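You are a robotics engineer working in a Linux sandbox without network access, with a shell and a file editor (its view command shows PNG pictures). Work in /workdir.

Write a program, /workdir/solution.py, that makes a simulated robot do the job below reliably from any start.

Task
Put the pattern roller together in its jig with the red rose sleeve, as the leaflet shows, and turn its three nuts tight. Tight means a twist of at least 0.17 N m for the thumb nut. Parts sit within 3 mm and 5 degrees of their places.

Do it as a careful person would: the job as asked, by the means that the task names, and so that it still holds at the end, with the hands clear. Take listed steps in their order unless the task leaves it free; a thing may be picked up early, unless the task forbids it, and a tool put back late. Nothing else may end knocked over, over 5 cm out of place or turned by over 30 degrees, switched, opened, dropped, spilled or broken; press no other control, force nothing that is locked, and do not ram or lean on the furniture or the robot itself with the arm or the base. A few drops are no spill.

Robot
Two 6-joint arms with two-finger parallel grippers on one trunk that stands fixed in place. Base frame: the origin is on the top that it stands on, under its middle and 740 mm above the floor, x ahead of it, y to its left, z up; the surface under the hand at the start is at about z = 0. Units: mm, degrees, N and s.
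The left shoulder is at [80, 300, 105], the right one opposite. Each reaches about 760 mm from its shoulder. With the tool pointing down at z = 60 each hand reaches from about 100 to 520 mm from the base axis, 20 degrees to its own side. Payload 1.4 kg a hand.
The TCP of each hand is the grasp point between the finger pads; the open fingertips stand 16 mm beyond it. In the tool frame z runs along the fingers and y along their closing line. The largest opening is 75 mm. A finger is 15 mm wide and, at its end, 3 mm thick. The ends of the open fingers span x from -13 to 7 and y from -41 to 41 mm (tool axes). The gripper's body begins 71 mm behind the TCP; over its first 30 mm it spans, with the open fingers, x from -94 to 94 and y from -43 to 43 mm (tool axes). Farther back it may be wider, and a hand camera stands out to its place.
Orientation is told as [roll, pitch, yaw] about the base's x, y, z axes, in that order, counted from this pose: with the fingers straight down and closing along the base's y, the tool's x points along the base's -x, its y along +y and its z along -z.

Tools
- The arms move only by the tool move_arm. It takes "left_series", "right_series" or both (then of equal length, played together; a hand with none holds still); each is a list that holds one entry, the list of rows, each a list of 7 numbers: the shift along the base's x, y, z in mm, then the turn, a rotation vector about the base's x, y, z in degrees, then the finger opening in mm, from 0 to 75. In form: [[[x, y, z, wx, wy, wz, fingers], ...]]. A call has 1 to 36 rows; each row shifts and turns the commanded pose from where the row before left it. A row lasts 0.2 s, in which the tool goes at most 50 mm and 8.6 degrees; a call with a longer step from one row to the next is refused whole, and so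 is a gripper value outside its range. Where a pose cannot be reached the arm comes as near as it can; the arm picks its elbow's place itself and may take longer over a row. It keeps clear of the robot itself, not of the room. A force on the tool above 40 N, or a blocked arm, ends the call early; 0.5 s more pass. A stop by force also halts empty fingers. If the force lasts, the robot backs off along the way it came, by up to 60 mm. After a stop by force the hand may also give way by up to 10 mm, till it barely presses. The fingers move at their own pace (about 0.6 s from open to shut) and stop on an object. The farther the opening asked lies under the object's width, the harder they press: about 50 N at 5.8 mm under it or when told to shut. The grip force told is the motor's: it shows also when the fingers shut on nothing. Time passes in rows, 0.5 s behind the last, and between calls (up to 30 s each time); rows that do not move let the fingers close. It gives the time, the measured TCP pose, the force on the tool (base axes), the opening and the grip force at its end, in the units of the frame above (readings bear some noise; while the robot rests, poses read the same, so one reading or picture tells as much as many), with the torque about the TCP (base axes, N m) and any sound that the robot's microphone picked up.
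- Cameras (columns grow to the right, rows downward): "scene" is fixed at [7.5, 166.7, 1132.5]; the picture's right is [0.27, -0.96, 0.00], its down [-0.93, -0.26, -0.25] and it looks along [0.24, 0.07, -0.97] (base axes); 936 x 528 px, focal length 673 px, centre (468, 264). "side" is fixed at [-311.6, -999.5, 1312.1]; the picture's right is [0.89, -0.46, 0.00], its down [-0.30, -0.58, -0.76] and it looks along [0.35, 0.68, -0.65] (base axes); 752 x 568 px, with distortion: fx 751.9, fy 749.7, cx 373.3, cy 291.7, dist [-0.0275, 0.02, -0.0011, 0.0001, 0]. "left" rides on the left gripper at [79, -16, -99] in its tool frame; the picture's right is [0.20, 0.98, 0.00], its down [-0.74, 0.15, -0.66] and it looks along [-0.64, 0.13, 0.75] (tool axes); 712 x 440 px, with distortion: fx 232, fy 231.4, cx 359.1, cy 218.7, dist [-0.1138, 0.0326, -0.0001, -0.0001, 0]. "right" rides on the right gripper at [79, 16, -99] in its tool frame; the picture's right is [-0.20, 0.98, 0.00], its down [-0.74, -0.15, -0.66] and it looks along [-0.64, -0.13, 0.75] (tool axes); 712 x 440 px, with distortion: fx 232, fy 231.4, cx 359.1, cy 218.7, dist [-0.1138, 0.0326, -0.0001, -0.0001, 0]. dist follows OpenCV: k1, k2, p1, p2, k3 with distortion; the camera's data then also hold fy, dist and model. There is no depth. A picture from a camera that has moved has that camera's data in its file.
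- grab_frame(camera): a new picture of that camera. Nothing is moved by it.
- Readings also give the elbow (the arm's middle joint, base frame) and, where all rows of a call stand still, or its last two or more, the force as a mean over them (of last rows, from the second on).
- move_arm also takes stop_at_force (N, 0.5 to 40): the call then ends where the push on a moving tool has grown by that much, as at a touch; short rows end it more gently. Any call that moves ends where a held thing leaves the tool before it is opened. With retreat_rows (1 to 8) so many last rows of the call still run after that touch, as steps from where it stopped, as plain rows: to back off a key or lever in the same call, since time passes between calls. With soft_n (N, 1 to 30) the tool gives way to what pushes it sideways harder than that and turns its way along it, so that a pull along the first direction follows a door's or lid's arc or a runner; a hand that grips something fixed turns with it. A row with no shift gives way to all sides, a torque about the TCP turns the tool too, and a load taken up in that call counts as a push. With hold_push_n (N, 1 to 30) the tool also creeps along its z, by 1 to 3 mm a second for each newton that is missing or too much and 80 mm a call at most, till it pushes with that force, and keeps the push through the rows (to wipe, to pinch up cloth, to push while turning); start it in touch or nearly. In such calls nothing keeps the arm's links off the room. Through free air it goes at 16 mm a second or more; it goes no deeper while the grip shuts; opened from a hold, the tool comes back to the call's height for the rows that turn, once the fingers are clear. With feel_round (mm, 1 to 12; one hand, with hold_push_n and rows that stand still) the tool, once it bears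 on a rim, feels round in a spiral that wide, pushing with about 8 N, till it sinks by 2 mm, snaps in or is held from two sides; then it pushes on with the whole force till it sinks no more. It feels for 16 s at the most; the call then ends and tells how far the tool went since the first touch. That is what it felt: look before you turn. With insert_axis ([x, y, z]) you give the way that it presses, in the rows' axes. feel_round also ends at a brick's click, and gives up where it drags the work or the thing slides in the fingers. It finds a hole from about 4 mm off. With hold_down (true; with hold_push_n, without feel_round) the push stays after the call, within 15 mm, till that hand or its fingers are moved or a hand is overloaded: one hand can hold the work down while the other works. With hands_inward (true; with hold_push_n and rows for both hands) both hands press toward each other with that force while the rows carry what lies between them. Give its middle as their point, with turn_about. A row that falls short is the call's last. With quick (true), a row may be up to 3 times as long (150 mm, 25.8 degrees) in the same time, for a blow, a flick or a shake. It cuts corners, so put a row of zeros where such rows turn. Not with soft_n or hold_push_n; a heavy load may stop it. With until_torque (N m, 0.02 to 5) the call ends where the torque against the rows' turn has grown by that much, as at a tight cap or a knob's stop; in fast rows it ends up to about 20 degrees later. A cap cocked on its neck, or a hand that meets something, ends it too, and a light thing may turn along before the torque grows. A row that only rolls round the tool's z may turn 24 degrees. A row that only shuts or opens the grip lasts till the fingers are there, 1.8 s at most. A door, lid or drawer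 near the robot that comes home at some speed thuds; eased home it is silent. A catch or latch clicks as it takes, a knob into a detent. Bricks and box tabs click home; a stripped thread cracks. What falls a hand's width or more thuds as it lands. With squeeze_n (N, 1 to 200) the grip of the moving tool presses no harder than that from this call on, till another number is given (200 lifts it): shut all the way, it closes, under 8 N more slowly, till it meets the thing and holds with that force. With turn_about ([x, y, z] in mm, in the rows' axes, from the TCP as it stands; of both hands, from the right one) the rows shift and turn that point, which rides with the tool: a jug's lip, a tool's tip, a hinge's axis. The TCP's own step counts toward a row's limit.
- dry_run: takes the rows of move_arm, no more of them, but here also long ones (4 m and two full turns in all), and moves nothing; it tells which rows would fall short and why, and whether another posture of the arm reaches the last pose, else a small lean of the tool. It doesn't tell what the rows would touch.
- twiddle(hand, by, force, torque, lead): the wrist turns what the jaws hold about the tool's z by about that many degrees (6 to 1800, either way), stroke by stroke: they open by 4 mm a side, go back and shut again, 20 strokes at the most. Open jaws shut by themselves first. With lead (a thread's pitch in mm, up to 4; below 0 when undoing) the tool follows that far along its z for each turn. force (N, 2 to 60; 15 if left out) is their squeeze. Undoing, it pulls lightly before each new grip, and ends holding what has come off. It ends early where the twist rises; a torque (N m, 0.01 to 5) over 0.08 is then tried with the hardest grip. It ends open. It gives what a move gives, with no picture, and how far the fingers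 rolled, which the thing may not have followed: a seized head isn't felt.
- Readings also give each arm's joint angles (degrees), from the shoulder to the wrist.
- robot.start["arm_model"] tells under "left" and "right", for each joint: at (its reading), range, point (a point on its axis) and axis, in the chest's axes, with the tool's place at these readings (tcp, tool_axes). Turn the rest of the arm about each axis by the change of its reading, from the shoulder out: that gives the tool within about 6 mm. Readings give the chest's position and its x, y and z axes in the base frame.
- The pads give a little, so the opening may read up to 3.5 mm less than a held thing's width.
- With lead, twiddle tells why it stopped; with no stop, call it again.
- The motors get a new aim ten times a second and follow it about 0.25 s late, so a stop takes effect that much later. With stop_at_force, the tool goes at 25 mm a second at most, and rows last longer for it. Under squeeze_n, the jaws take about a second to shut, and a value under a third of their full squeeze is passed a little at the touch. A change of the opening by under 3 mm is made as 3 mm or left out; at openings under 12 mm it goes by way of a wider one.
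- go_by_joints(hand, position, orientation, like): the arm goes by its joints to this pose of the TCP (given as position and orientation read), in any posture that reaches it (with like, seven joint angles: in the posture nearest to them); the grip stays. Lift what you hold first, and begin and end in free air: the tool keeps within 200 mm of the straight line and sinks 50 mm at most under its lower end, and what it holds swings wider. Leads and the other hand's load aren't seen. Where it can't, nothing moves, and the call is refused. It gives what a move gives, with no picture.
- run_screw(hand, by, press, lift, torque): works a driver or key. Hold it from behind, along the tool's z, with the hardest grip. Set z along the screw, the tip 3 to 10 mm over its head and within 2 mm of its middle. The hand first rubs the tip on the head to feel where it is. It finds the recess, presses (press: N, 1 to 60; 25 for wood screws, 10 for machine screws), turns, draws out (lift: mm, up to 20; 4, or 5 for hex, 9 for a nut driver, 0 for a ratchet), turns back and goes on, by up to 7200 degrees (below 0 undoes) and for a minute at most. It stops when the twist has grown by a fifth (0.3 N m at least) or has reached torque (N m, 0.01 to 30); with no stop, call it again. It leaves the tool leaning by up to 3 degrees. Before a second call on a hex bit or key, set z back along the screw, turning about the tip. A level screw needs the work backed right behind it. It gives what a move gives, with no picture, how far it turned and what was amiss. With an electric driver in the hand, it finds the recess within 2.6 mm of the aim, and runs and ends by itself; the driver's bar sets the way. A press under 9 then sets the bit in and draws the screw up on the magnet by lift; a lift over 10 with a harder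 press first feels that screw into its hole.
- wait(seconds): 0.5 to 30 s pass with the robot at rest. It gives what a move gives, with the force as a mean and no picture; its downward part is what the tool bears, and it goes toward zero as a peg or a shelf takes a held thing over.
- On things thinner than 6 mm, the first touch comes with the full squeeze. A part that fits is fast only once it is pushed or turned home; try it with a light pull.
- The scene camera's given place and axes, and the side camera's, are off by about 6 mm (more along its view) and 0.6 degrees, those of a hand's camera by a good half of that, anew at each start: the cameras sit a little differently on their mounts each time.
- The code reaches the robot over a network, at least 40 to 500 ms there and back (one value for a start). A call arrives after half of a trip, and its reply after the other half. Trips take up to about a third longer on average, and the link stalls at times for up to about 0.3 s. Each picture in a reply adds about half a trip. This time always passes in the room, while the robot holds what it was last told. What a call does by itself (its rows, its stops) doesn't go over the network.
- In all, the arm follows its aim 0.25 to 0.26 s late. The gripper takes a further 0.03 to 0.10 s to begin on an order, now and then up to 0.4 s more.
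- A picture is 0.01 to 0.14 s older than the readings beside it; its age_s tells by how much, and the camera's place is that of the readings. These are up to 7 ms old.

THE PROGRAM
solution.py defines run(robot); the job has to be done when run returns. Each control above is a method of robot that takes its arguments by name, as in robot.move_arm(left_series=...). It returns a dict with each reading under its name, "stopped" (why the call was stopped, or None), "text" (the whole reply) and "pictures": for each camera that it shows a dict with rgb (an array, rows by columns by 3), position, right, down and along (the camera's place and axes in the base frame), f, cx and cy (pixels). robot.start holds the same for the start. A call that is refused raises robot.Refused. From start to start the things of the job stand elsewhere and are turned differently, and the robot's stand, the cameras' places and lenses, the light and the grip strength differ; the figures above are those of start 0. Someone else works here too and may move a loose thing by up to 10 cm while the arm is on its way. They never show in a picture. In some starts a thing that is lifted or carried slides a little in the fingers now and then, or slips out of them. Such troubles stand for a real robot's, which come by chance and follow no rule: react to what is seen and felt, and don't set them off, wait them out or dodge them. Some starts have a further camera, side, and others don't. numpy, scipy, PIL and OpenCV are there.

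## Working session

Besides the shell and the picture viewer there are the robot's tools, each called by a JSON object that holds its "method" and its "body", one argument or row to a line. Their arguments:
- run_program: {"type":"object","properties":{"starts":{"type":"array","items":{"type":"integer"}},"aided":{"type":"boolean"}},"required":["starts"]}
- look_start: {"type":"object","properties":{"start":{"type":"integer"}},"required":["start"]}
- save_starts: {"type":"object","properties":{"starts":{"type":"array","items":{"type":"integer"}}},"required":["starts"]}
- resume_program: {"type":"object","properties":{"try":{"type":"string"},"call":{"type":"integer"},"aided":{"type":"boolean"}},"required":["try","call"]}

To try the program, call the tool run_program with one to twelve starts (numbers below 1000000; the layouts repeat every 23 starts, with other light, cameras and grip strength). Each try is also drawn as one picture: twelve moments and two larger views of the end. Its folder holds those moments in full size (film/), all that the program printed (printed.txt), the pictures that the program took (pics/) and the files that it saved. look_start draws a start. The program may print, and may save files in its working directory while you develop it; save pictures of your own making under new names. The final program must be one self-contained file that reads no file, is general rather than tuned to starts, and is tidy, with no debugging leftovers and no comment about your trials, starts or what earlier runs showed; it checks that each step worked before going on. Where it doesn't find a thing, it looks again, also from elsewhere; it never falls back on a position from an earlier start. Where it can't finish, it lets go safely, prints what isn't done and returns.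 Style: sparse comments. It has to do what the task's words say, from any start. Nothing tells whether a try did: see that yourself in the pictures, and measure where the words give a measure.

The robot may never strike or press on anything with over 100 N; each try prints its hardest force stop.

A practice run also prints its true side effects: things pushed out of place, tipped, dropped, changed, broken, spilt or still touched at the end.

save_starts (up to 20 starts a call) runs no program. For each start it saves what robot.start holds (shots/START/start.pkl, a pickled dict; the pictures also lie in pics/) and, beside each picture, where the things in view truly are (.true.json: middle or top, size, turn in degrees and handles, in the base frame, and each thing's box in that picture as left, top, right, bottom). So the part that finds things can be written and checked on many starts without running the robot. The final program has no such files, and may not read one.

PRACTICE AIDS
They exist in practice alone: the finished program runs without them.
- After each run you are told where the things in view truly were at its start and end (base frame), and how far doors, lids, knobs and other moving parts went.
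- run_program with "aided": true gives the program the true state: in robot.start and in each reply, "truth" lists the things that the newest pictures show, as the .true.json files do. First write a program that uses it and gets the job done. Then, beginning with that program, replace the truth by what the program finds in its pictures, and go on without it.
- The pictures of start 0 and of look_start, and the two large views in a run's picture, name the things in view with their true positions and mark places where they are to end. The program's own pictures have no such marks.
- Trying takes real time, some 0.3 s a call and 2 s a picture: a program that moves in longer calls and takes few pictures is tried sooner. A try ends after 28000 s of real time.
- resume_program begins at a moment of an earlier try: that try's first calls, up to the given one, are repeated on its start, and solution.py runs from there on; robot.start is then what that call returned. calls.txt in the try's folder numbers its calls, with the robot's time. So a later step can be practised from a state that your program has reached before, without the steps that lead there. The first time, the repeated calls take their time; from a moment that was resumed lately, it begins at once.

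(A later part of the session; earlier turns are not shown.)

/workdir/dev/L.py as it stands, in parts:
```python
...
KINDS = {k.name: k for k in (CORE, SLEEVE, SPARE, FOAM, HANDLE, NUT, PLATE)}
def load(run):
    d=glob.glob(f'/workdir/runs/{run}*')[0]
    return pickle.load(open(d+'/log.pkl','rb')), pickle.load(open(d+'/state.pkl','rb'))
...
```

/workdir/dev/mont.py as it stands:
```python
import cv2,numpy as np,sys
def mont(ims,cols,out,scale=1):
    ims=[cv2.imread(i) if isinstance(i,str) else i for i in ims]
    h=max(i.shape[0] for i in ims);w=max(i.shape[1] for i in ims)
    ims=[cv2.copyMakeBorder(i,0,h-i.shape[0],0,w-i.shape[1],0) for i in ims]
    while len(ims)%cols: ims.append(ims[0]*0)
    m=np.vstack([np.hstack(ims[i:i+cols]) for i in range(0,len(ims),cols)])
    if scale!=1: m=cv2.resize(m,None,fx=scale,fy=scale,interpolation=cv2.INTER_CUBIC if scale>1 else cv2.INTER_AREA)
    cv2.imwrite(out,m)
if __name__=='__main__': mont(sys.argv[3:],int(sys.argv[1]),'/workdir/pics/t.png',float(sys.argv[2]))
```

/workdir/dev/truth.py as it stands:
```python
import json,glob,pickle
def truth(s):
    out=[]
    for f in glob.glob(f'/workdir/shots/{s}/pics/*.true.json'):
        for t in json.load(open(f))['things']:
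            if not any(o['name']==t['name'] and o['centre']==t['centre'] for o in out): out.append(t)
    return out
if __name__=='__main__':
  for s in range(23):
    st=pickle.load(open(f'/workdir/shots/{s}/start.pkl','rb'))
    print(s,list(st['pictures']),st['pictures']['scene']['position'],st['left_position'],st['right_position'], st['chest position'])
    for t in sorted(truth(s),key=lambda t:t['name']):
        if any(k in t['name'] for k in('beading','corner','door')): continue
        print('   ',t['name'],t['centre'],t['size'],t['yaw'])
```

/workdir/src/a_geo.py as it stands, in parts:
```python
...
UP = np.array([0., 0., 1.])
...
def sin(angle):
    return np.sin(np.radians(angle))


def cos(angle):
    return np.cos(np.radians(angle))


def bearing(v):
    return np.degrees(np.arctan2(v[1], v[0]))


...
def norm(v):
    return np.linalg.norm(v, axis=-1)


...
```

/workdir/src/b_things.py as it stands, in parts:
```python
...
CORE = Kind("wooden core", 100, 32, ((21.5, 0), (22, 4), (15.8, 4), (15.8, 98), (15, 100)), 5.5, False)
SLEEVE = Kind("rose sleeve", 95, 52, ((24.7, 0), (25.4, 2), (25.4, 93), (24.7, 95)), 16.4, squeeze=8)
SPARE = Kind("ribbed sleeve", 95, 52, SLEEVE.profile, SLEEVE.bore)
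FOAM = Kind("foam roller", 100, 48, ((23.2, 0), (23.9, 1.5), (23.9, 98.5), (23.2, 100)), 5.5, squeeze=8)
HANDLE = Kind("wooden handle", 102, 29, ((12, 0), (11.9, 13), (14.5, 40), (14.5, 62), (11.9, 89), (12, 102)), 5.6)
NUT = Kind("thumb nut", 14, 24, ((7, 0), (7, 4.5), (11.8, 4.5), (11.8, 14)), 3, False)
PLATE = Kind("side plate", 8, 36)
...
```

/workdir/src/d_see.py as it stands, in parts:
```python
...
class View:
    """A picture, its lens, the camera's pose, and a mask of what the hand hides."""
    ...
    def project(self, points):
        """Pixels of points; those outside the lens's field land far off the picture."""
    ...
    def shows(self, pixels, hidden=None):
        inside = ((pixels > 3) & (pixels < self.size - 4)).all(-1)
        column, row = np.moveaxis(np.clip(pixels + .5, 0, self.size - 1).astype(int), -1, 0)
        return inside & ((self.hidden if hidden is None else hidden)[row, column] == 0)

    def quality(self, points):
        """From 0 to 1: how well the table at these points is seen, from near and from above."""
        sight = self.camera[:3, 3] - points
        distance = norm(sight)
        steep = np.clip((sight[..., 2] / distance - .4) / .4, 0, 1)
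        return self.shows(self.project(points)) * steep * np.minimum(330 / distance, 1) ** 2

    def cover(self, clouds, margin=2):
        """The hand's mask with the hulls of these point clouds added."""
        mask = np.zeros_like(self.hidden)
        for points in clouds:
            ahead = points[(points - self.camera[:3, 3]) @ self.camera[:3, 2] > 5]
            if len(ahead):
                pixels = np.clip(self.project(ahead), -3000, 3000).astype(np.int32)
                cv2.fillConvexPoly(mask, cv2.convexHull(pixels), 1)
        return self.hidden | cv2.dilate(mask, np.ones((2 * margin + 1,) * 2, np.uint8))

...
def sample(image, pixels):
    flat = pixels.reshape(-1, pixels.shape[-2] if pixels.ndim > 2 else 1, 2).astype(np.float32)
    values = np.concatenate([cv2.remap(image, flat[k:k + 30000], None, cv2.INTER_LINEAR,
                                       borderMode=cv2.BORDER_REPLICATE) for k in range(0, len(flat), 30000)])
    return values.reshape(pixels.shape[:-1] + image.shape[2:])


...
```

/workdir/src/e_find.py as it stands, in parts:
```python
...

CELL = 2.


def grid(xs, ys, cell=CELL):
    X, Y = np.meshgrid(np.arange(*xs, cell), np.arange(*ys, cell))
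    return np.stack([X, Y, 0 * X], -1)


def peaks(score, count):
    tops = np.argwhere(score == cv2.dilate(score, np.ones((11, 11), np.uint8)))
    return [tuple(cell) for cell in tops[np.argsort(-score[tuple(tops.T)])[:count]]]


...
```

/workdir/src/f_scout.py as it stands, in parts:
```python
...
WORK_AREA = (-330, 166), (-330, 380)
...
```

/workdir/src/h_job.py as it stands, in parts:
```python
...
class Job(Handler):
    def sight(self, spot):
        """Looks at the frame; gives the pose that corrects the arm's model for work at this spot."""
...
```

{"method": "run_program", "body": {
  "starts": [0,1,2,5,6,7,10,13,16,17,20,22],
  "aided": true
}}

```text
start 0: the program ran to its end; ended at 69 s after 36 calls; force stops 0; side effects: none; picture: runs/017_start0/film.png
truly, at the start (base frame, mm): wooden core middle [441.0, 454.0, 50.0], turned -51.0 degrees; rose sleeve middle [132.0, 606.0, 48.0], turned 119.0 degrees; foam roller middle [247.0, 632.0, 50.0], turned 160.0 degrees; wooden handle middle [388.0, 349.0, 51.0], turned -28.0 degrees; side plate middle [424.0, 199.0, 18.0], turned -62.0 degrees; thumb nut middle [241.0, 169.0, 7.0], turned -121.0 degrees; thumb nut middle [192.0, 219.0, 7.0], turned -20.0 degrees; thumb nut middle [229.0, 285.0, 7.0], turned -64.0 degrees; roller frame middle [325.0, 350.0, 74.0], turned -90.0 degrees; plate rest middle [424.0, 199.0, 7.0], turned -62.0 degrees; roller leaflet middle [600.0, 333.0, 133.0], turned -92.0 degrees; door leaflet middle [614.0, -340.0, 133.0], turned -90.0 degrees; long beading strip middle [345.0, -118.0, 8.0], turned 0.0 degrees; long beading strip middle [345.0, -70.0, 8.0], turned 2.0 degrees; corner rose middle [385.0, 50.0, 10.0], turned -87.0 degrees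; corner rose middle [450.0, 50.0, 10.0], turned -92.0 degrees
truly, at the end (base frame, mm): wooden core middle [441.0, 454.0, 50.0], turned -51.0 degrees; rose sleeve middle [132.0, 606.0, 48.0], turned 119.0 degrees; foam roller middle [247.0, 632.0, 50.0], turned 160.0 degrees; wooden handle middle [388.0, 349.0, 51.0], turned -28.0 degrees; side plate middle [424.0, 199.0, 18.0], turned -62.0 degrees; thumb nut middle [241.0, 169.0, 7.0], turned -121.0 degrees; thumb nut middle [192.0, 219.0, 7.0], turned -20.0 degrees; thumb nut middle [229.0, 285.0, 7.0], turned -64.0 degrees; short beading strip middle [275.0, 45.0, 8.0], turned -91.0 degrees; door leaflet middle [614.0, -340.0, 133.0], turned -90.0 degrees; long beading strip middle [345.0, -118.0, 8.0], turned 0.0 degrees; short beading strip middle [275.0, -10.0, 8.0], turned -88.0 degrees; corner rose middle [385.0, 50.0, 10.0], turned -87.0 degrees; long beading strip middle [345.0, -70.0, 8.0], turned 2.0 degrees; corner rose middle [385.0, -12.0, 10.0], turned -94.0 degrees; plate rest middle [424.0, 199.0, 7.0], turned -62.0 degrees

start 1: the program ran to its end; ended at 73 s after 36 calls; force stops 0; side effects: none; picture: runs/017_start1/film.png
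truly, at the start (base frame, mm): wooden core middle [430.0, 539.0, 50.0], turned -105.0 degrees; rose sleeve middle [235.0, 439.0, 48.0], turned -138.0 degrees; foam roller middle [441.0, 431.0, 50.0], turned -50.0 degrees; wooden handle middle [215.0, 357.0, 51.0], turned -174.0 degrees; side plate middle [441.0, 267.0, 18.0], turned -107.0 degrees; thumb nut middle [243.0, 243.0, 7.0], turned 33.0 degrees; thumb nut middle [120.0, 153.0, 7.0], turned -113.0 degrees; thumb nut middle [250.0, 142.0, 7.0], turned 99.0 degrees; door leaflet middle [614.0, -340.0, 133.0], turned -90.0 degrees; long beading strip middle [345.0, -118.0, 8.0], turned 0.0 degrees; long beading strip middle [345.0, -70.0, 8.0], turned 2.0 degrees; ribbed sleeve middle [395.0, 620.0, 48.0], turned 0.0 degrees; roller frame middle [325.0, 350.0, 74.0], turned -90.0 degrees; corner rose middle [385.0, -12.0, 10.0], turned -94.0 degrees; corner rose middle [450.0, -12.0, 10.0], turned -85.0 degrees; short beading strip middle [275.0, -10.0, 8.0], turned -88.0 degrees
truly, at the end (base frame, mm): wooden core middle [430.0, 539.0, 50.0], turned -105.0 degrees; rose sleeve middle [235.0, 439.0, 48.0], turned -138.0 degrees; foam roller middle [441.0, 431.0, 50.0], turned -50.0 degrees; wooden handle middle [215.0, 357.0, 51.0], turned -174.0 degrees; side plate middle [441.0, 267.0, 18.0], turned -107.0 degrees; thumb nut middle [243.0, 243.0, 7.0], turned 33.0 degrees; thumb nut middle [120.0, 153.0, 7.0], turned -113.0 degrees; thumb nut middle [250.0, 142.0, 7.0], turned 99.0 degrees; door leaflet middle [614.0, -340.0, 133.0], turned -90.0 degrees; long beading strip middle [345.0, -118.0, 8.0], turned 0.0 degrees; short beading strip middle [275.0, 45.0, 8.0], turned -91.0 degrees; long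 beading strip middle [345.0, -70.0, 8.0], turned 2.0 degrees; short beading strip middle [275.0, -10.0, 8.0], turned -88.0 degrees; corner rose middle [385.0, -12.0, 10.0], turned -94.0 degrees; corner rose middle [450.0, -12.0, 10.0], turned -85.0 degrees; corner rose middle [385.0, 50.0, 10.0], turned -87.0 degrees

start 2: the program ran to its end; ended at 70 s after 36 calls; force stops 0; side effects: none; picture: runs/017_start2/film.png
truly, at the start (base frame, mm): wooden core middle [347.0, 583.0, 50.0], turned 4.0 degrees; rose sleeve middle [223.0, 530.0, 48.0], turned -150.0 degrees; foam roller middle [425.0, 527.0, 50.0], turned 133.0 degrees; wooden handle middle [219.0, 130.0, 14.0], turned -19.0 degrees; side plate middle [422.0, 259.0, 18.0], turned -75.0 degrees; thumb nut middle [110.0, 369.0, 7.0], turned 150.0 degrees; thumb nut middle [225.0, 272.0, 7.0], turned -122.0 degrees; thumb nut middle [448.0, 441.0, 7.0], turned 18.0 degrees; door leaflet middle [614.0, -290.0, 133.0], turned -90.0 degrees; roller frame middle [325.0, 400.0, 74.0], turned -90.0 degrees; long beading strip middle [345.0, -68.0, 8.0], turned 0.0 degrees; ribbed sleeve middle [395.0, 670.0, 48.0], turned 0.0 degrees; knob holder middle [435.0, -575.0, 13.0], turned -90.0 degrees; long beading strip middle [345.0, -20.0, 8.0], turned 2.0 degrees; cork block middle [285.0, -575.0, 20.0], turned 2.0 degrees; corner rose middle [385.0, 38.0, 10.0], turned -94.0 degrees
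truly, at the end (base frame, mm): wooden core middle [347.0, 583.0, 50.0], turned 4.0 degrees; rose sleeve middle [223.0, 530.0, 48.0], turned -150.0 degrees; foam roller middle [425.0, 527.0, 50.0], turned 133.0 degrees; wooden handle middle [219.0, 130.0, 14.0], turned -19.0 degrees; side plate middle [422.0, 259.0, 18.0], turned -75.0 degrees; thumb nut middle [110.0, 369.0, 7.0], turned 150.0 degrees; thumb nut middle [225.0, 272.0, 7.0], turned -122.0 degrees; thumb nut middle [448.0, 441.0, 7.0], turned 18.0 degrees; door leaflet middle [614.0, -290.0, 133.0], turned -90.0 degrees; short beading strip middle [276.0, 94.0, 8.0], turned -91.0 degrees; short beading strip middle [275.0, 40.0, 8.0], turned -88.0 degrees; corner rose middle [385.0, 100.0, 10.0], turned -87.0 degrees; corner rose middle [385.0, 38.0, 10.0], turned -94.0 degrees; long beading strip middle [345.0, -68.0, 8.0], turned 0.0 degrees; long beading strip middle [345.0, -20.0, 8.0], turned 2.0 degrees; corner rose middle [450.0, 100.0, 10.0], turned -92.0 degrees

start 5: the program ran to its end; ended at 59 s after 34 calls; force stops 0; side effects: none; picture: runs/017_start5/film.png
truly, at the start (base frame, mm): wooden core middle [406.0, 444.0, 50.0], turned -35.0 degrees; rose sleeve middle [149.0, 758.0, 48.0], turned -1.0 degrees; foam roller middle [99.0, 498.0, 50.0], turned 49.0 degrees; wooden handle middle [46.0, 168.0, 51.0], turned 115.0 degrees; side plate middle [420.0, 218.0, 18.0], turned -123.0 degrees; thumb nut middle [318.0, 191.0, 7.0], turned 129.0 degrees; thumb nut middle [467.0, 385.0, 7.0], turned 1.0 degrees; thumb nut middle [421.0, 363.0, 7.0], turned 30.0 degrees; plate rest middle [420.0, 218.0, 7.0], turned -123.0 degrees; roller frame middle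 [325.0, 400.0, 74.0], turned -90.0 degrees; door leaflet middle [614.0, -290.0, 133.0], turned -90.0 degrees; corner rose middle [385.0, 100.0, 10.0], turned -87.0 degrees; roller leaflet middle [614.0, 400.0, 133.0], turned -90.0 degrees; corner rose middle [450.0, 100.0, 10.0], turned -92.0 degrees; short beading strip middle [275.0, 95.0, 8.0], turned -91.0 degrees; long beading strip middle [345.0, -68.0, 8.0], turned 0.0 degrees
truly, at the end (base frame, mm): wooden core middle [406.0, 444.0, 50.0], turned -35.0 degrees; rose sleeve middle [149.0, 758.0, 48.0], turned -1.0 degrees; foam roller middle [99.0, 498.0, 50.0], turned 49.0 degrees; wooden handle middle [46.0, 168.0, 51.0], turned 115.0 degrees; side plate middle [420.0, 218.0, 18.0], turned -123.0 degrees; thumb nut middle [318.0, 191.0, 7.0], turned 129.0 degrees; thumb nut middle [467.0, 385.0, 7.0], turned 1.0 degrees; thumb nut middle [421.0, 363.0, 7.0], turned 30.0 degrees; door leaflet middle [614.0, -290.0, 133.0], turned -90.0 degrees; ribbed sleeve middle [395.0, 670.0, 48.0], turned 0.0 degrees; long beading strip middle [345.0, -68.0, 8.0], turned 0.0 degrees; knob holder middle [435.0, -575.0, 13.0], turned -90.0 degrees; long beading strip middle [345.0, -20.0, 8.0], turned 2.0 degrees; roller frame middle [325.0, 400.0, 74.0], turned -90.0 degrees; cork block middle [285.0, -575.0, 20.0], turned 2.0 degrees; corner rose middle [385.0, 38.0, 10.0], turned -94.0 degrees

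start 6: the program ran to its end; ended at 67 s after 34 calls; force stops 0; side effects: none; picture: runs/017_start6/film.png
truly, at the start (base frame, mm): wooden core middle [249.0, 229.0, 50.0], turned -76.0 degrees; rose sleeve middle [185.0, 347.0, 48.0], turned -86.0 degrees; foam roller middle [400.0, 305.0, 50.0], turned 155.0 degrees; wooden handle middle [245.0, -60.0, 51.0], turned -12.0 degrees; side plate middle [445.0, 171.0, 18.0], turned -100.0 degrees; thumb nut middle [431.0, -35.0, 7.0], turned 126.0 degrees; thumb nut middle [161.0, 59.0, 7.0], turned 24.0 degrees; thumb nut middle [250.0, 59.0, 7.0], turned 45.0 degrees; long beading strip middle [345.0, -268.0, 8.0], turned 0.0 degrees; long beading strip middle [345.0, -220.0, 8.0], turned 2.0 degrees; roller frame middle [325.0, 200.0, 74.0], turned -90.0 degrees; corner rose middle [385.0, -162.0, 10.0], turned -94.0 degrees; plate rest middle [445.0, 171.0, 7.0], turned -100.0 degrees; corner rose middle [450.0, -162.0, 10.0], turned -85.0 degrees; ribbed sleeve middle [395.0, 470.0, 48.0], turned 0.0 degrees; short beading strip middle [275.0, -160.0, 8.0], turned -88.0 degrees
truly, at the end (base frame, mm): wooden core middle [249.0, 229.0, 50.0], turned -76.0 degrees; rose sleeve middle [185.0, 347.0, 48.0], turned -86.0 degrees; foam roller middle [400.0, 305.0, 50.0], turned 155.0 degrees; wooden handle middle [245.0, -60.0, 51.0], turned -12.0 degrees; side plate middle [445.0, 171.0, 18.0], turned -100.0 degrees; thumb nut middle [431.0, -35.0, 7.0], turned 126.0 degrees; thumb nut middle [161.0, 59.0, 7.0], turned 24.0 degrees; thumb nut middle [250.0, 59.0, 7.0], turned 45.0 degrees; long beading strip middle [345.0, -268.0, 8.0], turned 0.0 degrees; long beading strip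 middle [345.0, -220.0, 8.0], turned 2.0 degrees; corner rose middle [385.0, -162.0, 10.0], turned -94.0 degrees; corner rose middle [450.0, -162.0, 10.0], turned -85.0 degrees; short beading strip middle [275.0, -160.0, 8.0], turned -88.0 degrees; ribbed sleeve middle [395.0, 470.0, 48.0], turned 0.0 degrees; corner rose middle [385.0, -100.0, 10.0], turned -87.0 degrees; corner rose middle [450.0, -100.0, 10.0], turned -92.0 degrees

start 7: the program ran to its end; ended at 59 s after 34 calls; force stops 0; side effects: none; picture: runs/017_start7/film.png
truly, at the start (base frame, mm): wooden core middle [114.0, 571.0, 50.0], turned 91.0 degrees; rose sleeve middle [136.0, 737.0, 48.0], turned 123.0 degrees; foam roller middle [200.0, 433.0, 50.0], turned -146.0 degrees; wooden handle middle [224.0, 227.0, 51.0], turned 95.0 degrees; side plate middle [365.0, 272.0, 18.0], turned -75.0 degrees; thumb nut middle [403.0, 459.0, 7.0], turned 171.0 degrees; thumb nut middle [85.0, 483.0, 7.0], turned 89.0 degrees; thumb nut middle [139.0, 286.0, 7.0], turned -161.0 degrees; plate rest middle [365.0, 272.0, 7.0], turned -75.0 degrees; door leaflet middle [564.0, -240.0, 133.0], turned -90.0 degrees; corner rose middle [400.0, 150.0, 10.0], turned -92.0 degrees; corner rose middle [335.0, 150.0, 10.0], turned -87.0 degrees; roller frame middle [275.0, 450.0, 74.0], turned -90.0 degrees; corner rose middle [400.0, 88.0, 10.0], turned -85.0 degrees; roller leaflet middle [552.0, 486.0, 133.0], turned -93.0 degrees; corner rose middle [335.0, 88.0, 10.0], turned -94.0 degrees
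truly, at the end (base frame, mm): wooden core middle [114.0, 571.0, 50.0], turned 91.0 degrees; rose sleeve middle [136.0, 737.0, 48.0], turned 123.0 degrees; foam roller middle [200.0, 433.0, 50.0], turned -146.0 degrees; wooden handle middle [224.0, 227.0, 51.0], turned 95.0 degrees; side plate middle [365.0, 272.0, 18.0], turned -75.0 degrees; thumb nut middle [403.0, 459.0, 7.0], turned 171.0 degrees; thumb nut middle [85.0, 483.0, 7.0], turned 89.0 degrees; thumb nut middle [139.0, 286.0, 7.0], turned -161.0 degrees; door leaflet middle [564.0, -240.0, 133.0], turned -90.0 degrees; knob holder middle [385.0, -525.0, 13.0], turned -90.0 degrees; cork block middle [235.0, -525.0, 20.0], turned 2.0 degrees; long beading strip middle [295.0, -18.0, 8.0], turned 0.0 degrees; leaf backplate middle [385.0, -605.0, 6.0], turned -94.0 degrees; long beading strip middle [295.0, 30.0, 8.0], turned 2.0 degrees; bench brush middle [235.0, -620.0, 25.0], turned -3.0 degrees; roller frame middle [275.0, 450.0, 74.0], turned -90.0 degrees

start 10: the program ran to its end; ended at 68 s after 34 calls; force stops 0; side effects: none; picture: runs/017_start10/film.png
truly, at the start (base frame, mm): wooden core middle [172.0, 72.0, 50.0], turned 131.0 degrees; rose sleeve middle [246.0, 353.0, 48.0], turned 96.0 degrees; foam roller middle [152.0, 521.0, 50.0], turned -157.0 degrees; wooden handle middle [224.0, 273.0, 51.0], turned -42.0 degrees; side plate middle [435.0, 74.0, 18.0], turned -81.0 degrees; thumb nut middle [233.0, -20.0, 7.0], turned -46.0 degrees; thumb nut middle [257.0, 136.0, 7.0], turned 34.0 degrees; thumb nut middle [225.0, 187.0, 7.0], turned 116.0 degrees; long beading strip middle [345.0, -268.0, 8.0], turned 0.0 degrees; roller frame middle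 [325.0, 200.0, 74.0], turned -90.0 degrees; long beading strip middle [345.0, -220.0, 8.0], turned 2.0 degrees; corner rose middle [385.0, -162.0, 10.0], turned -94.0 degrees; ribbed sleeve middle [395.0, 470.0, 48.0], turned 0.0 degrees; corner rose middle [450.0, -162.0, 10.0], turned -85.0 degrees; roller leaflet middle [602.0, 219.0, 133.0], turned -89.0 degrees; short beading strip middle [275.0, -160.0, 8.0], turned -88.0 degrees
truly, at the end (base frame, mm): wooden core middle [172.0, 72.0, 50.0], turned 131.0 degrees; rose sleeve middle [246.0, 353.0, 48.0], turned 96.0 degrees; foam roller middle [152.0, 521.0, 50.0], turned -157.0 degrees; wooden handle middle [224.0, 273.0, 51.0], turned -42.0 degrees; side plate middle [435.0, 74.0, 18.0], turned -81.0 degrees; thumb nut middle [233.0, -20.0, 7.0], turned -46.0 degrees; thumb nut middle [257.0, 136.0, 7.0], turned 34.0 degrees; thumb nut middle [225.0, 187.0, 7.0], turned 116.0 degrees; long beading strip middle [345.0, -268.0, 8.0], turned 0.0 degrees; long beading strip middle [345.0, -220.0, 8.0], turned 2.0 degrees; corner rose middle [385.0, -162.0, 10.0], turned -94.0 degrees; corner rose middle [450.0, -162.0, 10.0], turned -85.0 degrees; short beading strip middle [275.0, -160.0, 8.0], turned -88.0 degrees; corner rose middle [385.0, -100.0, 10.0], turned -87.0 degrees; corner rose middle [450.0, -100.0, 10.0], turned -92.0 degrees; short beading strip middle [275.0, -105.0, 8.0], turned -91.0 degrees

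start 13: the program ran to its end; ended at 67 s after 34 calls; force stops 0; side effects: none; picture: runs/017_start13/film.png
truly, at the start (base frame, mm): wooden core middle [281.0, 490.0, 50.0], turned 54.0 degrees; rose sleeve middle [239.0, 286.0, 48.0], turned -9.0 degrees; foam roller middle [317.0, 383.0, 50.0], turned -121.0 degrees; wooden handle middle [388.0, 208.0, 51.0], turned -80.0 degrees; side plate middle [443.0, 48.0, 18.0], turned -105.0 degrees; thumb nut middle [168.0, 349.0, 7.0], turned 159.0 degrees; thumb nut middle [152.0, 141.0, 7.0], turned 107.0 degrees; thumb nut middle [249.0, 175.0, 7.0], turned -67.0 degrees; long beading strip middle [345.0, -268.0, 8.0], turned 0.0 degrees; roller frame middle [325.0, 200.0, 74.0], turned -90.0 degrees; long beading strip middle [345.0, -220.0, 8.0], turned 2.0 degrees; corner rose middle [385.0, -162.0, 10.0], turned -94.0 degrees; ribbed sleeve middle [395.0, 470.0, 48.0], turned 0.0 degrees; corner rose middle [450.0, -162.0, 10.0], turned -85.0 degrees; roller leaflet middle [610.0, 215.0, 133.0], turned -89.0 degrees; short beading strip middle [275.0, -160.0, 8.0], turned -88.0 degrees
truly, at the end (base frame, mm): wooden core middle [281.0, 490.0, 50.0], turned 54.0 degrees; rose sleeve middle [239.0, 286.0, 48.0], turned -9.0 degrees; foam roller middle [317.0, 383.0, 50.0], turned -121.0 degrees; wooden handle middle [388.0, 208.0, 51.0], turned -80.0 degrees; side plate middle [443.0, 48.0, 18.0], turned -105.0 degrees; thumb nut middle [168.0, 349.0, 7.0], turned 159.0 degrees; thumb nut middle [152.0, 141.0, 7.0], turned 107.0 degrees; thumb nut middle [249.0, 175.0, 7.0], turned -67.0 degrees; long beading strip middle [345.0, -268.0, 8.0], turned 0.0 degrees; long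 beading strip middle [345.0, -220.0, 8.0], turned 2.0 degrees; corner rose middle [385.0, -162.0, 10.0], turned -94.0 degrees; corner rose middle [450.0, -162.0, 10.0], turned -85.0 degrees; short beading strip middle [275.0, -160.0, 8.0], turned -88.0 degrees; ribbed sleeve middle [395.0, 470.0, 48.0], turned 0.0 degrees; corner rose middle [385.0, -100.0, 10.0], turned -87.0 degrees; corner rose middle [450.0, -100.0, 10.0], turned -92.0 degrees

start 16: the program ran to its end; ended at 67 s after 34 calls; force stops 0; side effects: none; picture: runs/017_start16/film.png
truly, at the start (base frame, mm): wooden core middle [251.0, 550.0, 50.0], turned 39.0 degrees; rose sleeve middle [408.0, 619.0, 48.0], turned -179.0 degrees; foam roller middle [194.0, 376.0, 50.0], turned 9.0 degrees; wooden handle middle [435.0, 474.0, 51.0], turned 0.0 degrees; side plate middle [451.0, 308.0, 18.0], turned -81.0 degrees; thumb nut middle [285.0, 288.0, 7.0], turned 77.0 degrees; thumb nut middle [272.0, 218.0, 7.0], turned -11.0 degrees; thumb nut middle [263.0, 349.0, 7.0], turned -57.0 degrees; roller frame middle [325.0, 450.0, 74.0], turned -90.0 degrees; door leaflet middle [614.0, -240.0, 133.0], turned -90.0 degrees; knob holder middle [435.0, -525.0, 13.0], turned -90.0 degrees; cork block middle [285.0, -525.0, 20.0], turned 2.0 degrees; long beading strip middle [345.0, -18.0, 8.0], turned 0.0 degrees; ribbed sleeve middle [395.0, 720.0, 48.0], turned 0.0 degrees; leaf backplate middle [435.0, -605.0, 6.0], turned -94.0 degrees; long beading strip middle [345.0, 30.0, 8.0], turned 2.0 degrees
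truly, at the end (base frame, mm): wooden core middle [251.0, 550.0, 50.0], turned 39.0 degrees; rose sleeve middle [408.0, 619.0, 48.0], turned -179.0 degrees; foam roller middle [194.0, 376.0, 50.0], turned 9.0 degrees; wooden handle middle [435.0, 474.0, 51.0], turned 0.0 degrees; side plate middle [451.0, 308.0, 18.0], turned -81.0 degrees; thumb nut middle [285.0, 288.0, 7.0], turned 77.0 degrees; thumb nut middle [272.0, 218.0, 7.0], turned -11.0 degrees; thumb nut middle [263.0, 349.0, 7.0], turned -57.0 degrees; door leaflet middle [614.0, -240.0, 133.0], turned -90.0 degrees; knob holder middle [435.0, -525.0, 13.0], turned -90.0 degrees; cork block middle [285.0, -525.0, 20.0], turned 2.0 degrees; roller frame middle [325.0, 450.0, 74.0], turned -90.0 degrees; long beading strip middle [345.0, -18.0, 8.0], turned 0.0 degrees; leaf backplate middle [435.0, -605.0, 6.0], turned -94.0 degrees; bench brush middle [285.0, -620.0, 25.0], turned -3.0 degrees; long beading strip middle [345.0, 30.0, 8.0], turned 2.0 degrees

start 17: the program ran to its end; ended at 70 s after 36 calls; force stops 0; side effects: none; picture: runs/017_start17/film.png
truly, at the start (base frame, mm): wooden core middle [246.0, 439.0, 50.0], turned 177.0 degrees; rose sleeve middle [279.0, 571.0, 48.0], turned 60.0 degrees; foam roller middle [429.0, 564.0, 50.0], turned -171.0 degrees; wooden handle middle [239.0, 259.0, 51.0], turned -176.0 degrees; side plate middle [453.0, 282.0, 18.0], turned -90.0 degrees; thumb nut middle [419.0, 412.0, 7.0], turned 3.0 degrees; thumb nut middle [327.0, 224.0, 7.0], turned 136.0 degrees; thumb nut middle [388.0, 337.0, 7.0], turned 92.0 degrees; plate rest middle [453.0, 282.0, 7.0], turned -90.0 degrees; roller frame middle [325.0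, 400.0, 74.0], turned -90.0 degrees; roller leaflet middle [600.0, 353.0, 133.0], turned -91.0 degrees; door leaflet middle [614.0, -290.0, 133.0], turned -90.0 degrees; corner rose middle [385.0, 100.0, 10.0], turned -87.0 degrees; corner rose middle [450.0, 100.0, 10.0], turned -92.0 degrees; short beading strip middle [275.0, 95.0, 8.0], turned -91.0 degrees; long beading strip middle [345.0, -68.0, 8.0], turned 0.0 degrees
truly, at the end (base frame, mm): wooden core middle [246.0, 439.0, 50.0], turned 177.0 degrees; rose sleeve middle [279.0, 571.0, 48.0], turned 60.0 degrees; foam roller middle [429.0, 564.0, 50.0], turned -171.0 degrees; wooden handle middle [239.0, 259.0, 51.0], turned -176.0 degrees; side plate middle [453.0, 282.0, 18.0], turned -90.0 degrees; thumb nut middle [419.0, 412.0, 7.0], turned 3.0 degrees; thumb nut middle [327.0, 224.0, 7.0], turned 136.0 degrees; thumb nut middle [388.0, 337.0, 7.0], turned 92.0 degrees; door leaflet middle [614.0, -290.0, 133.0], turned -90.0 degrees; long beading strip middle [345.0, -68.0, 8.0], turned 0.0 degrees; ribbed sleeve middle [395.0, 670.0, 48.0], turned 0.0 degrees; knob holder middle [435.0, -575.0, 13.0], turned -90.0 degrees; long beading strip middle [345.0, -20.0, 8.0], turned 2.0 degrees; roller frame middle [325.0, 400.0, 74.0], turned -90.0 degrees; cork block middle [285.0, -575.0, 20.0], turned 2.0 degrees; corner rose middle [385.0, 38.0, 10.0], turned -94.0 degrees

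start 20: the program ran to its end; ended at 75 s after 37 calls; force stops 0; side effects: none; picture: runs/017_start20/film.png
truly, at the start (base frame, mm): wooden core middle [173.0, 221.0, 50.0], turned -98.0 degrees; rose sleeve middle [360.0, 364.0, 48.0], turned 4.0 degrees; foam roller middle [439.0, 309.0, 50.0], turned 108.0 degrees; wooden handle middle [235.0, 249.0, 51.0], turned 92.0 degrees; side plate middle [454.0, 80.0, 18.0], turned -93.0 degrees; thumb nut middle [255.0, 148.0, 7.0], turned -97.0 degrees; thumb nut middle [179.0, 103.0, 7.0], turned 131.0 degrees; thumb nut middle [302.0, -9.0, 7.0], turned -44.0 degrees; long beading strip middle [345.0, -268.0, 8.0], turned 0.0 degrees; roller frame middle [325.0, 200.0, 74.0], turned -90.0 degrees; long beading strip middle [345.0, -220.0, 8.0], turned 2.0 degrees; corner rose middle [385.0, -162.0, 10.0], turned -94.0 degrees; ribbed sleeve middle [395.0, 470.0, 48.0], turned 0.0 degrees; corner rose middle [450.0, -162.0, 10.0], turned -85.0 degrees; roller leaflet middle [600.0, 212.0, 133.0], turned -89.0 degrees; short beading strip middle [275.0, -160.0, 8.0], turned -88.0 degrees
truly, at the end (base frame, mm): wooden core middle [173.0, 221.0, 50.0], turned -98.0 degrees; rose sleeve middle [360.0, 364.0, 48.0], turned 4.0 degrees; foam roller middle [439.0, 309.0, 50.0], turned 108.0 degrees; wooden handle middle [235.0, 249.0, 51.0], turned 92.0 degrees; side plate middle [454.0, 80.0, 18.0], turned -93.0 degrees; thumb nut middle [255.0, 148.0, 7.0], turned -97.0 degrees; thumb nut middle [179.0, 103.0, 7.0], turned 131.0 degrees; thumb nut middle [302.0, -9.0, 7.0], turned -44.0 degrees; long beading strip middle [345.0, -268.0, 8.0], turned 0.0 degrees; long beading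 strip middle [345.0, -220.0, 8.0], turned 2.0 degrees; corner rose middle [385.0, -162.0, 10.0], turned -94.0 degrees; corner rose middle [450.0, -162.0, 10.0], turned -85.0 degrees; short beading strip middle [275.0, -160.0, 8.0], turned -88.0 degrees; corner rose middle [385.0, -100.0, 10.0], turned -87.0 degrees; corner rose middle [450.0, -100.0, 10.0], turned -92.0 degrees; short beading strip middle [275.0, -105.0, 8.0], turned -91.0 degrees

start 22: the program ran to its end; ended at 62 s after 34 calls; force stops 0; side effects: none; picture: runs/017_start22/film.png
truly, at the start (base frame, mm): wooden core middle [292.0, 631.0, 50.0], turned 177.0 degrees; rose sleeve middle [179.0, 421.0, 48.0], turned -1.0 degrees; foam roller middle [222.0, 597.0, 50.0], turned 106.0 degrees; wooden handle middle [197.0, 308.0, 51.0], turned 89.0 degrees; side plate middle [443.0, 338.0, 18.0], turned -92.0 degrees; thumb nut middle [254.0, 449.0, 7.0], turned 92.0 degrees; thumb nut middle [269.0, 138.0, 7.0], turned -72.0 degrees; thumb nut middle [262.0, 319.0, 7.0], turned -31.0 degrees; plate rest middle [443.0, 338.0, 7.0], turned -92.0 degrees; roller frame middle [325.0, 400.0, 74.0], turned -90.0 degrees; door leaflet middle [614.0, -290.0, 133.0], turned -90.0 degrees; corner rose middle [385.0, 100.0, 10.0], turned -87.0 degrees; roller leaflet middle [595.0, 428.0, 133.0], turned -91.0 degrees; corner rose middle [450.0, 100.0, 10.0], turned -92.0 degrees; long beading strip middle [345.0, -68.0, 8.0], turned 0.0 degrees; short beading strip middle [275.0, 95.0, 8.0], turned -91.0 degrees
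truly, at the end (base frame, mm): wooden core middle [292.0, 631.0, 50.0], turned 177.0 degrees; rose sleeve middle [179.0, 421.0, 48.0], turned -1.0 degrees; foam roller middle [222.0, 597.0, 50.0], turned 106.0 degrees; wooden handle middle [197.0, 308.0, 51.0], turned 89.0 degrees; side plate middle [443.0, 338.0, 18.0], turned -92.0 degrees; thumb nut middle [254.0, 449.0, 7.0], turned 92.0 degrees; thumb nut middle [269.0, 138.0, 7.0], turned -72.0 degrees; thumb nut middle [262.0, 319.0, 7.0], turned -31.0 degrees; door leaflet middle [614.0, -290.0, 133.0], turned -90.0 degrees; ribbed sleeve middle [395.0, 670.0, 48.0], turned 0.0 degrees; long beading strip middle [345.0, -68.0, 8.0], turned 0.0 degrees; knob holder middle [435.0, -575.0, 13.0], turned -90.0 degrees; long beading strip middle [345.0, -20.0, 8.0], turned 2.0 degrees; cork block middle [285.0, -575.0, 20.0], turned 2.0 degrees; roller frame middle [325.0, 400.0, 74.0], turned -90.0 degrees; corner rose middle [385.0, 38.0, 10.0], turned -94.0 degrees
```

```bash
cd /workdir; for d in runs/017*; do echo $d $(grep -c '^cal' $d/out.txt) $(grep '^cal' $d/out.txt | awk '{printf "%s ", $3}'); grep -v '^cal\|^ jig\|^views' $d/out.txt | tr '\n' ' ' | cut -c1-250; echo; done
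```

```text
runs/017_start0 10 0.9 0.93 0.9 0.88 0.91 0.93 0.91 0.88 0.9 0.91
t 5.1 4.475184440612793 0.566829163 t 46.6 37.86632466316223 4.431353101 round 6 [1.1 1.7 2.2 3.9] t 68.6 53.6128876209259 4.92318394 

runs/017_start1 10 0.91 0.92 0.92 0.88 0.9 0.91 0.89 0.91 0.92 0.91
t 7.1 4.633429765701294 0.553444065 t 47.6 37.53936457633972 4.715512788 round 6 [0.5 1.6 2.2 4. ] t 72.5 54.13745856285095 5.197533388 

runs/017_start10 10 0.85 0.83 0.86 0.94 0.84 0.91 0.86 0.89 0.87 0.86
t 5.2 4.533743858337402 0.521537097 t 46.2 38.90928888320923 4.469519172 round 5 [0.8 1.4 2.  3.6] t 67.8 53.16238522529602 4.951398088 

runs/017_start13 10 0.82 0.92 0.9 0.91 0.92 0.89 0.93 0.89 0.84 0.89
t 5.0 4.998416423797607 0.677683225 t 41.7 43.686617374420166 4.343289024 round 5 [0.5 1.4 1.8 3.8] t 66.5 61.02306509017944 4.753257388 

runs/017_start16 10 0.9 0.9 0.88 0.92 0.9 0.88 0.73 0.92 0.91 0.93
t 6.8 6.612546443939209 0.716138921 t 46.5 47.34631896018982 4.644004895 round 5 [0.9 1.4 2.1 3.4] t 66.5 63.794366121292114 4.966051285 

runs/017_start17 10 0.83 0.87 0.92 0.85 0.9 0.91 0.87 0.88 0.85 0.83
t 5.1 4.1937220096588135 0.652086825 t 47.8 47.1146674156189 4.654726794 round 6 [1.  1.7 2.2 3.9] t 69.6 66.84654331207275 5.014760486 

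runs/017_start2 10 0.91 0.92 0.86 0.88 0.93 0.92 0.88 0.91 0.92 0.93
t 7.0 5.535592317581177 0.576224772 t 46.6 38.17634654045105 4.561642893 round 6 [1.  1.7 2.4 3.6] t 70.1 53.35982298851013 5.074670411 

runs/017_start20 10 0.9 0.91 0.88 0.94 0.86 0.94 0.89 0.92 0.89 0.92
t 5.2 5.1212897300720215 0.668723826 t 48.8 50.14055633544922 4.527501713 round 6 [0.3 1.5 2.2 3.7] t 74.7 71.77705144882202 4.980116738 

runs/017_start22 10 0.91 0.89 0.89 0.84 0.88 0.9 0.91 0.85 0.86 0.87
t 4.9 3.814850330352783 0.659769024 t 44.3 43.70135831832886 4.688920549 round 5 [0.8 1.4 2.  3.6] t 62.0 61.5178165435791 5.017402058 

runs/017_start5 10 0.91 0.91 0.93 0.89 0.91 0.91 0.92 0.91 0.87 0.88
t 4.9 4.918349742889404 0.704984128 t 42.3 42.832053899765015 4.39748468 round 5 [1.  1.4 2.  3.6] t 58.6 56.02855396270752 4.814120805 

runs/017_start6 10 0.85 0.81 0.81 0.94 0.9 0.92 0.85 0.87 0.88 0.88
t 4.6 4.495079040527344 0.717845933 t 45.4 44.42623043060303 4.296432365 round 5 [0.7 1.  2.  3.6] t 66.7 59.146230936050415 4.745436148 

runs/017_start7 10 0.84 0.97 0.88 0.92 0.88 0.87 0.88 0.85 0.91 0.86
t 4.8 4.979828596115112 0.761217567 t 43.6 43.05103325843811 4.282841072 round 5 [0.6 1.2 1.9 3.2] t 59.0 55.699960470199585 4.714827298 
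```

```bash
cd /workdir; cat >> dev/L.py <<'E'
from truth import truth
def survey(d):
    S=pickle.load(open(d+'/views.pkl','rb')); V=[]
    for im,cam,hid in S['views']:
        v=View(dict(S['pic'],rgb=im),cam); v.hidden=hid; V.append(v)
    T=truth(int(d.split('start')[1])%23); jig=np.array([t for t in T if t['name']=='roller frame'][0]['centre'][:2]+[0])
    things=[(KINDS[t['name']],np.array(t['centre'])-jig,t['yaw'],t['tilt']) for t in T if t['name'] in KINDS and t['name']!='ribbed sleeve']+[(SPARE,np.array([70,270,48.]),0,0)]
    return V,things,S
E
cat >> src/e_find.py <<'E'

class Survey:
    """Finds parts in views from many sides, by laying the pictures onto level planes."""

    def __init__(self, views, points):
        self.views, self.points = views, points
        self.board = np.median([view.tint(BOARD) for view in views if view.shows(view.project(BOARD)).sum() > 5] or [0], 0)

    @lru_cache(maxsize=8)
    def plane(self, height):
        """Mean colour, and mean edge direction (as a doubled angle), at this height."""
        points, colour, edges, total = self.points + height * UP, 0, 0, .4
        for view in self.views:
            weight = cv2.erode(view.quality(points).astype(np.float32), None)
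            logs = np.log(sample(view.image, view.project(points)) + 10)
            tensor = ((cv2.Sobel(logs, -1, 1, 0) + 1j * cv2.Sobel(logs, -1, 0, 1)) ** 2).sum(-1)
            edges += weight * tensor / (np.abs(tensor) + .5)
            colour += weight[..., None] * logs
            total += weight
        return colour / np.maximum(total - .4, 1e-3)[..., None], edges / total

    def rings(self, height, radii, count):
        """Places at which circles of these radii show at this height."""
        x, y, _ = grid((-30, 31), (-30, 31)).transpose(2, 0, 1)
        rims = [np.exp(-.5 * ((np.hypot(x, y) - radius) / 1.3) ** 2) for radius in radii]
        kernel = sum(rim / rim.sum() for rim in rims) * np.exp(2j * np.arctan2(y, x)) / len(rims)
        edges = self.plane(height)[1]
        score = cv2.filter2D(edges.real, -1, kernel.real) + cv2.filter2D(edges.imag, -1, kernel.imag)
        return [(self.points[cell], score[cell]) for cell in peaks(score, count)]
E
python3 - <<'E'
s=open('/workdir/src/d_see.py').read()
s=s.replace('''    def cover(self''','''    def tint(self, points):
        """The logarithm of the colour at those of the points that are in sight."""
        pixels = self.project(points)
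        return np.log(np.median(sample(self.image, pixels[self.shows(pixels)]), 0) + 10)

    def cover(self''')
open('/workdir/src/d_see.py','w').write(s)
s=open('/workdir/src/e_find.py').read()
s=s.replace("CELL = 2.\n","CELL = 2.\nBOARD = np.array(list(product((-34, 34), range(-80, 81, 20), [15.4])))\n")
open('/workdir/src/e_find.py','w').write(s)
E
cat > dev/d1.py <<'E'
exec(open('/workdir/dev/L.py').read()); say=print
import time, collections
C=collections.defaultdict(list)
for d in sorted(glob.glob('/workdir/runs/017*')):
    V,things,S=survey(d); t0=time.time(); s=Survey(V,grid(*WORK_AREA)); out=[]
    for k in (CORE,SLEEVE,FOAM,HANDLE,NUT):
        R=s.rings(k.height,(k.profile[-1][0],k.bore),8); ks=[t for t in things if t[0] is k or (k is SLEEVE and t[0] is SPARE)]
        hit=[min(norm((p-t[1])[:2]) for t in ks) for p,sc in R]; other=[min(norm((p-t[1])[:2]) for t in things) for p,sc in R]
        out.append(k.name.split()[1][:2]+' '+' '.join(f'{sc:.2f}' for (p,sc),h in zip(R,hit) if h<5)+' /'+f'{max([sc for (p,sc),h in zip(R,other) if h>=25],default=0):.2f}')
    print(d[-7:],' | '.join(out),round(time.time()-t0,1),s.board-s.board[1],s.board[1].round(1))
    for k,c,yaw,tilt in things:
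        if tilt or k is PLATE: continue
        cols=[]
        for v in V:
            if v.quality(c[None]*[1,1,0])[0]<.15: continue
            e=bearing(v.camera[:3,3]-c); r=k.width/2
            pts=np.array([(c[0]+r*cos(e+a),c[1]+r*sin(e+a),z*k.height) for a in (-35,0,35) for z in (.5,.7,.9)]) if k is not NUT else c+np.array([(7.5*cos(a),7.5*sin(a),7) for a in range(0,360,40)])
            if v.shows(v.project(pts)).any(): cols.append(v.tint(pts))
        m=np.median(cols,0); C[k.name].append(np.r_[m[0]-m[1],m[2]-m[1],m[1]-s.board[1]])
    col=s.plane(14)[0]; m=np.median(col.reshape(-1,3),0); C['table'].append(np.r_[m[0]-m[1],m[2]-m[1],m[1]-s.board[1]])
for k,v in C.items(): print(k,np.mean(v,0),np.min(v,0),np.max(v,0))
E
python3 dev/d1.py
```

```text
_start0 co 0.65 /0.18 | sl 0.71 0.66 /0.19 | ro 0.78 /0.21 | ha 0.61 /0.22 | nu 0.80 0.79 0.69 /0.38 1.2 [ 0.22  0.   -0.37] 4.8
_start1 co 0.71 /0.17 | sl 0.73 0.72 /0.16 | ro 0.72 /0.20 | ha 0.67 /0.18 | nu 0.75 0.67 0.66 /0.37 1.2 [ 0.25  0.   -0.42] 5.1
start10 co 0.70 /0.19 | sl 0.70 0.68 /0.19 | ro 0.66 /0.18 | ha 0.63 /0.25 | nu 0.71 0.70 0.60 /0.29 1.2 [ 0.23  0.   -0.4 ] 5.0
start13 co 0.68 /0.19 | sl 0.65 0.64 /0.18 | ro 0.72 /0.17 | ha 0.59 /0.19 | nu 0.74 0.65 0.64 /0.30 1.2 [ 0.23  0.   -0.38] 5.0
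start16 co 0.76 /0.17 | sl 0.64 0.63 /0.16 | ro 0.71 /0.13 | ha 0.57 /0.18 | nu 0.72 0.69 0.68 /0.27 1.2 [ 0.21  0.   -0.34] 5.0
start17 co 0.74 /0.18 | sl 0.70 0.63 /0.13 | ro 0.64 /0.14 | ha 0.57 /0.22 | nu 0.72 0.64 0.61 /0.33 1.3 [ 0.22  0.   -0.28] 5.1
_start2 co 0.78 /0.16 | sl 0.71 0.69 /0.14 | ro 0.70 /0.15 | ha  /0.21 | nu 0.69 0.60 0.52 /0.32 1.2 [ 0.18  0.   -0.41] 5.1
start20 co 0.68 /0.16 | sl 0.71 0.69 /0.16 | ro 0.73 /0.16 | ha 0.64 /0.18 | nu 0.74 0.71 0.64 /0.34 1.1 [ 0.24  0.   -0.43] 5.0
start22 co 0.78 /0.24 | sl 0.68 0.65 /0.18 | ro 0.76 /0.14 | ha 0.58 /0.32 | nu 0.72 0.68 0.67 /0.33 1.1 [ 0.2   0.   -0.35] 4.8
_start5 co 0.72 /0.15 | sl 0.64 0.51 /0.12 | ro 0.71 /0.14 | ha 0.48 /0.16 | nu 0.63 0.62 0.53 /0.34 1.0 [ 0.25  0.   -0.37] 4.9
_start6 co 0.77 /0.20 | sl 0.72 0.69 /0.16 | ro 0.76 /0.14 | ha 0.62 /0.25 | nu 0.66 0.65 0.61 /0.36 1.1 [ 0.21  0.   -0.38] 4.9
_start7 co 0.63 /0.20 | sl 0.69 0.65 /0.18 | ro 0.75 /0.16 | ha 0.54 /0.22 | nu 0.68 0.64 0.60 /0.38 1.0 [ 0.25  0.   -0.43] 4.9
wooden core [ 0.21 -0.37 -0.14] [ 0.18 -0.44 -0.48] [ 0.25 -0.27  0.13]
rose sleeve [ 0.75 -0.15 -0.83] [ 0.65 -0.21 -1.02] [ 0.82 -0.   -0.65]
foam roller [ 0.22 -0.8  -0.15] [ 0.17 -0.93 -0.59] [ 0.3  -0.65  0.18]
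wooden handle [ 0.46 -0.46 -0.97] [ 0.43 -0.58 -1.13] [ 0.52 -0.32 -0.69]
thumb nut [ 0.25 -0.95  0.06] [ 0.04 -1.09 -0.38] [ 0.32 -0.51  0.54]
ribbed sleeve [-0.26  0.23 -0.74] [-0.32  0.17 -0.93] [-0.2   0.32 -0.47]
table [ 0.22 -0.28 -0.27] [ 0.17 -0.33 -0.37] [ 0.27 -0.16 -0.17]
```

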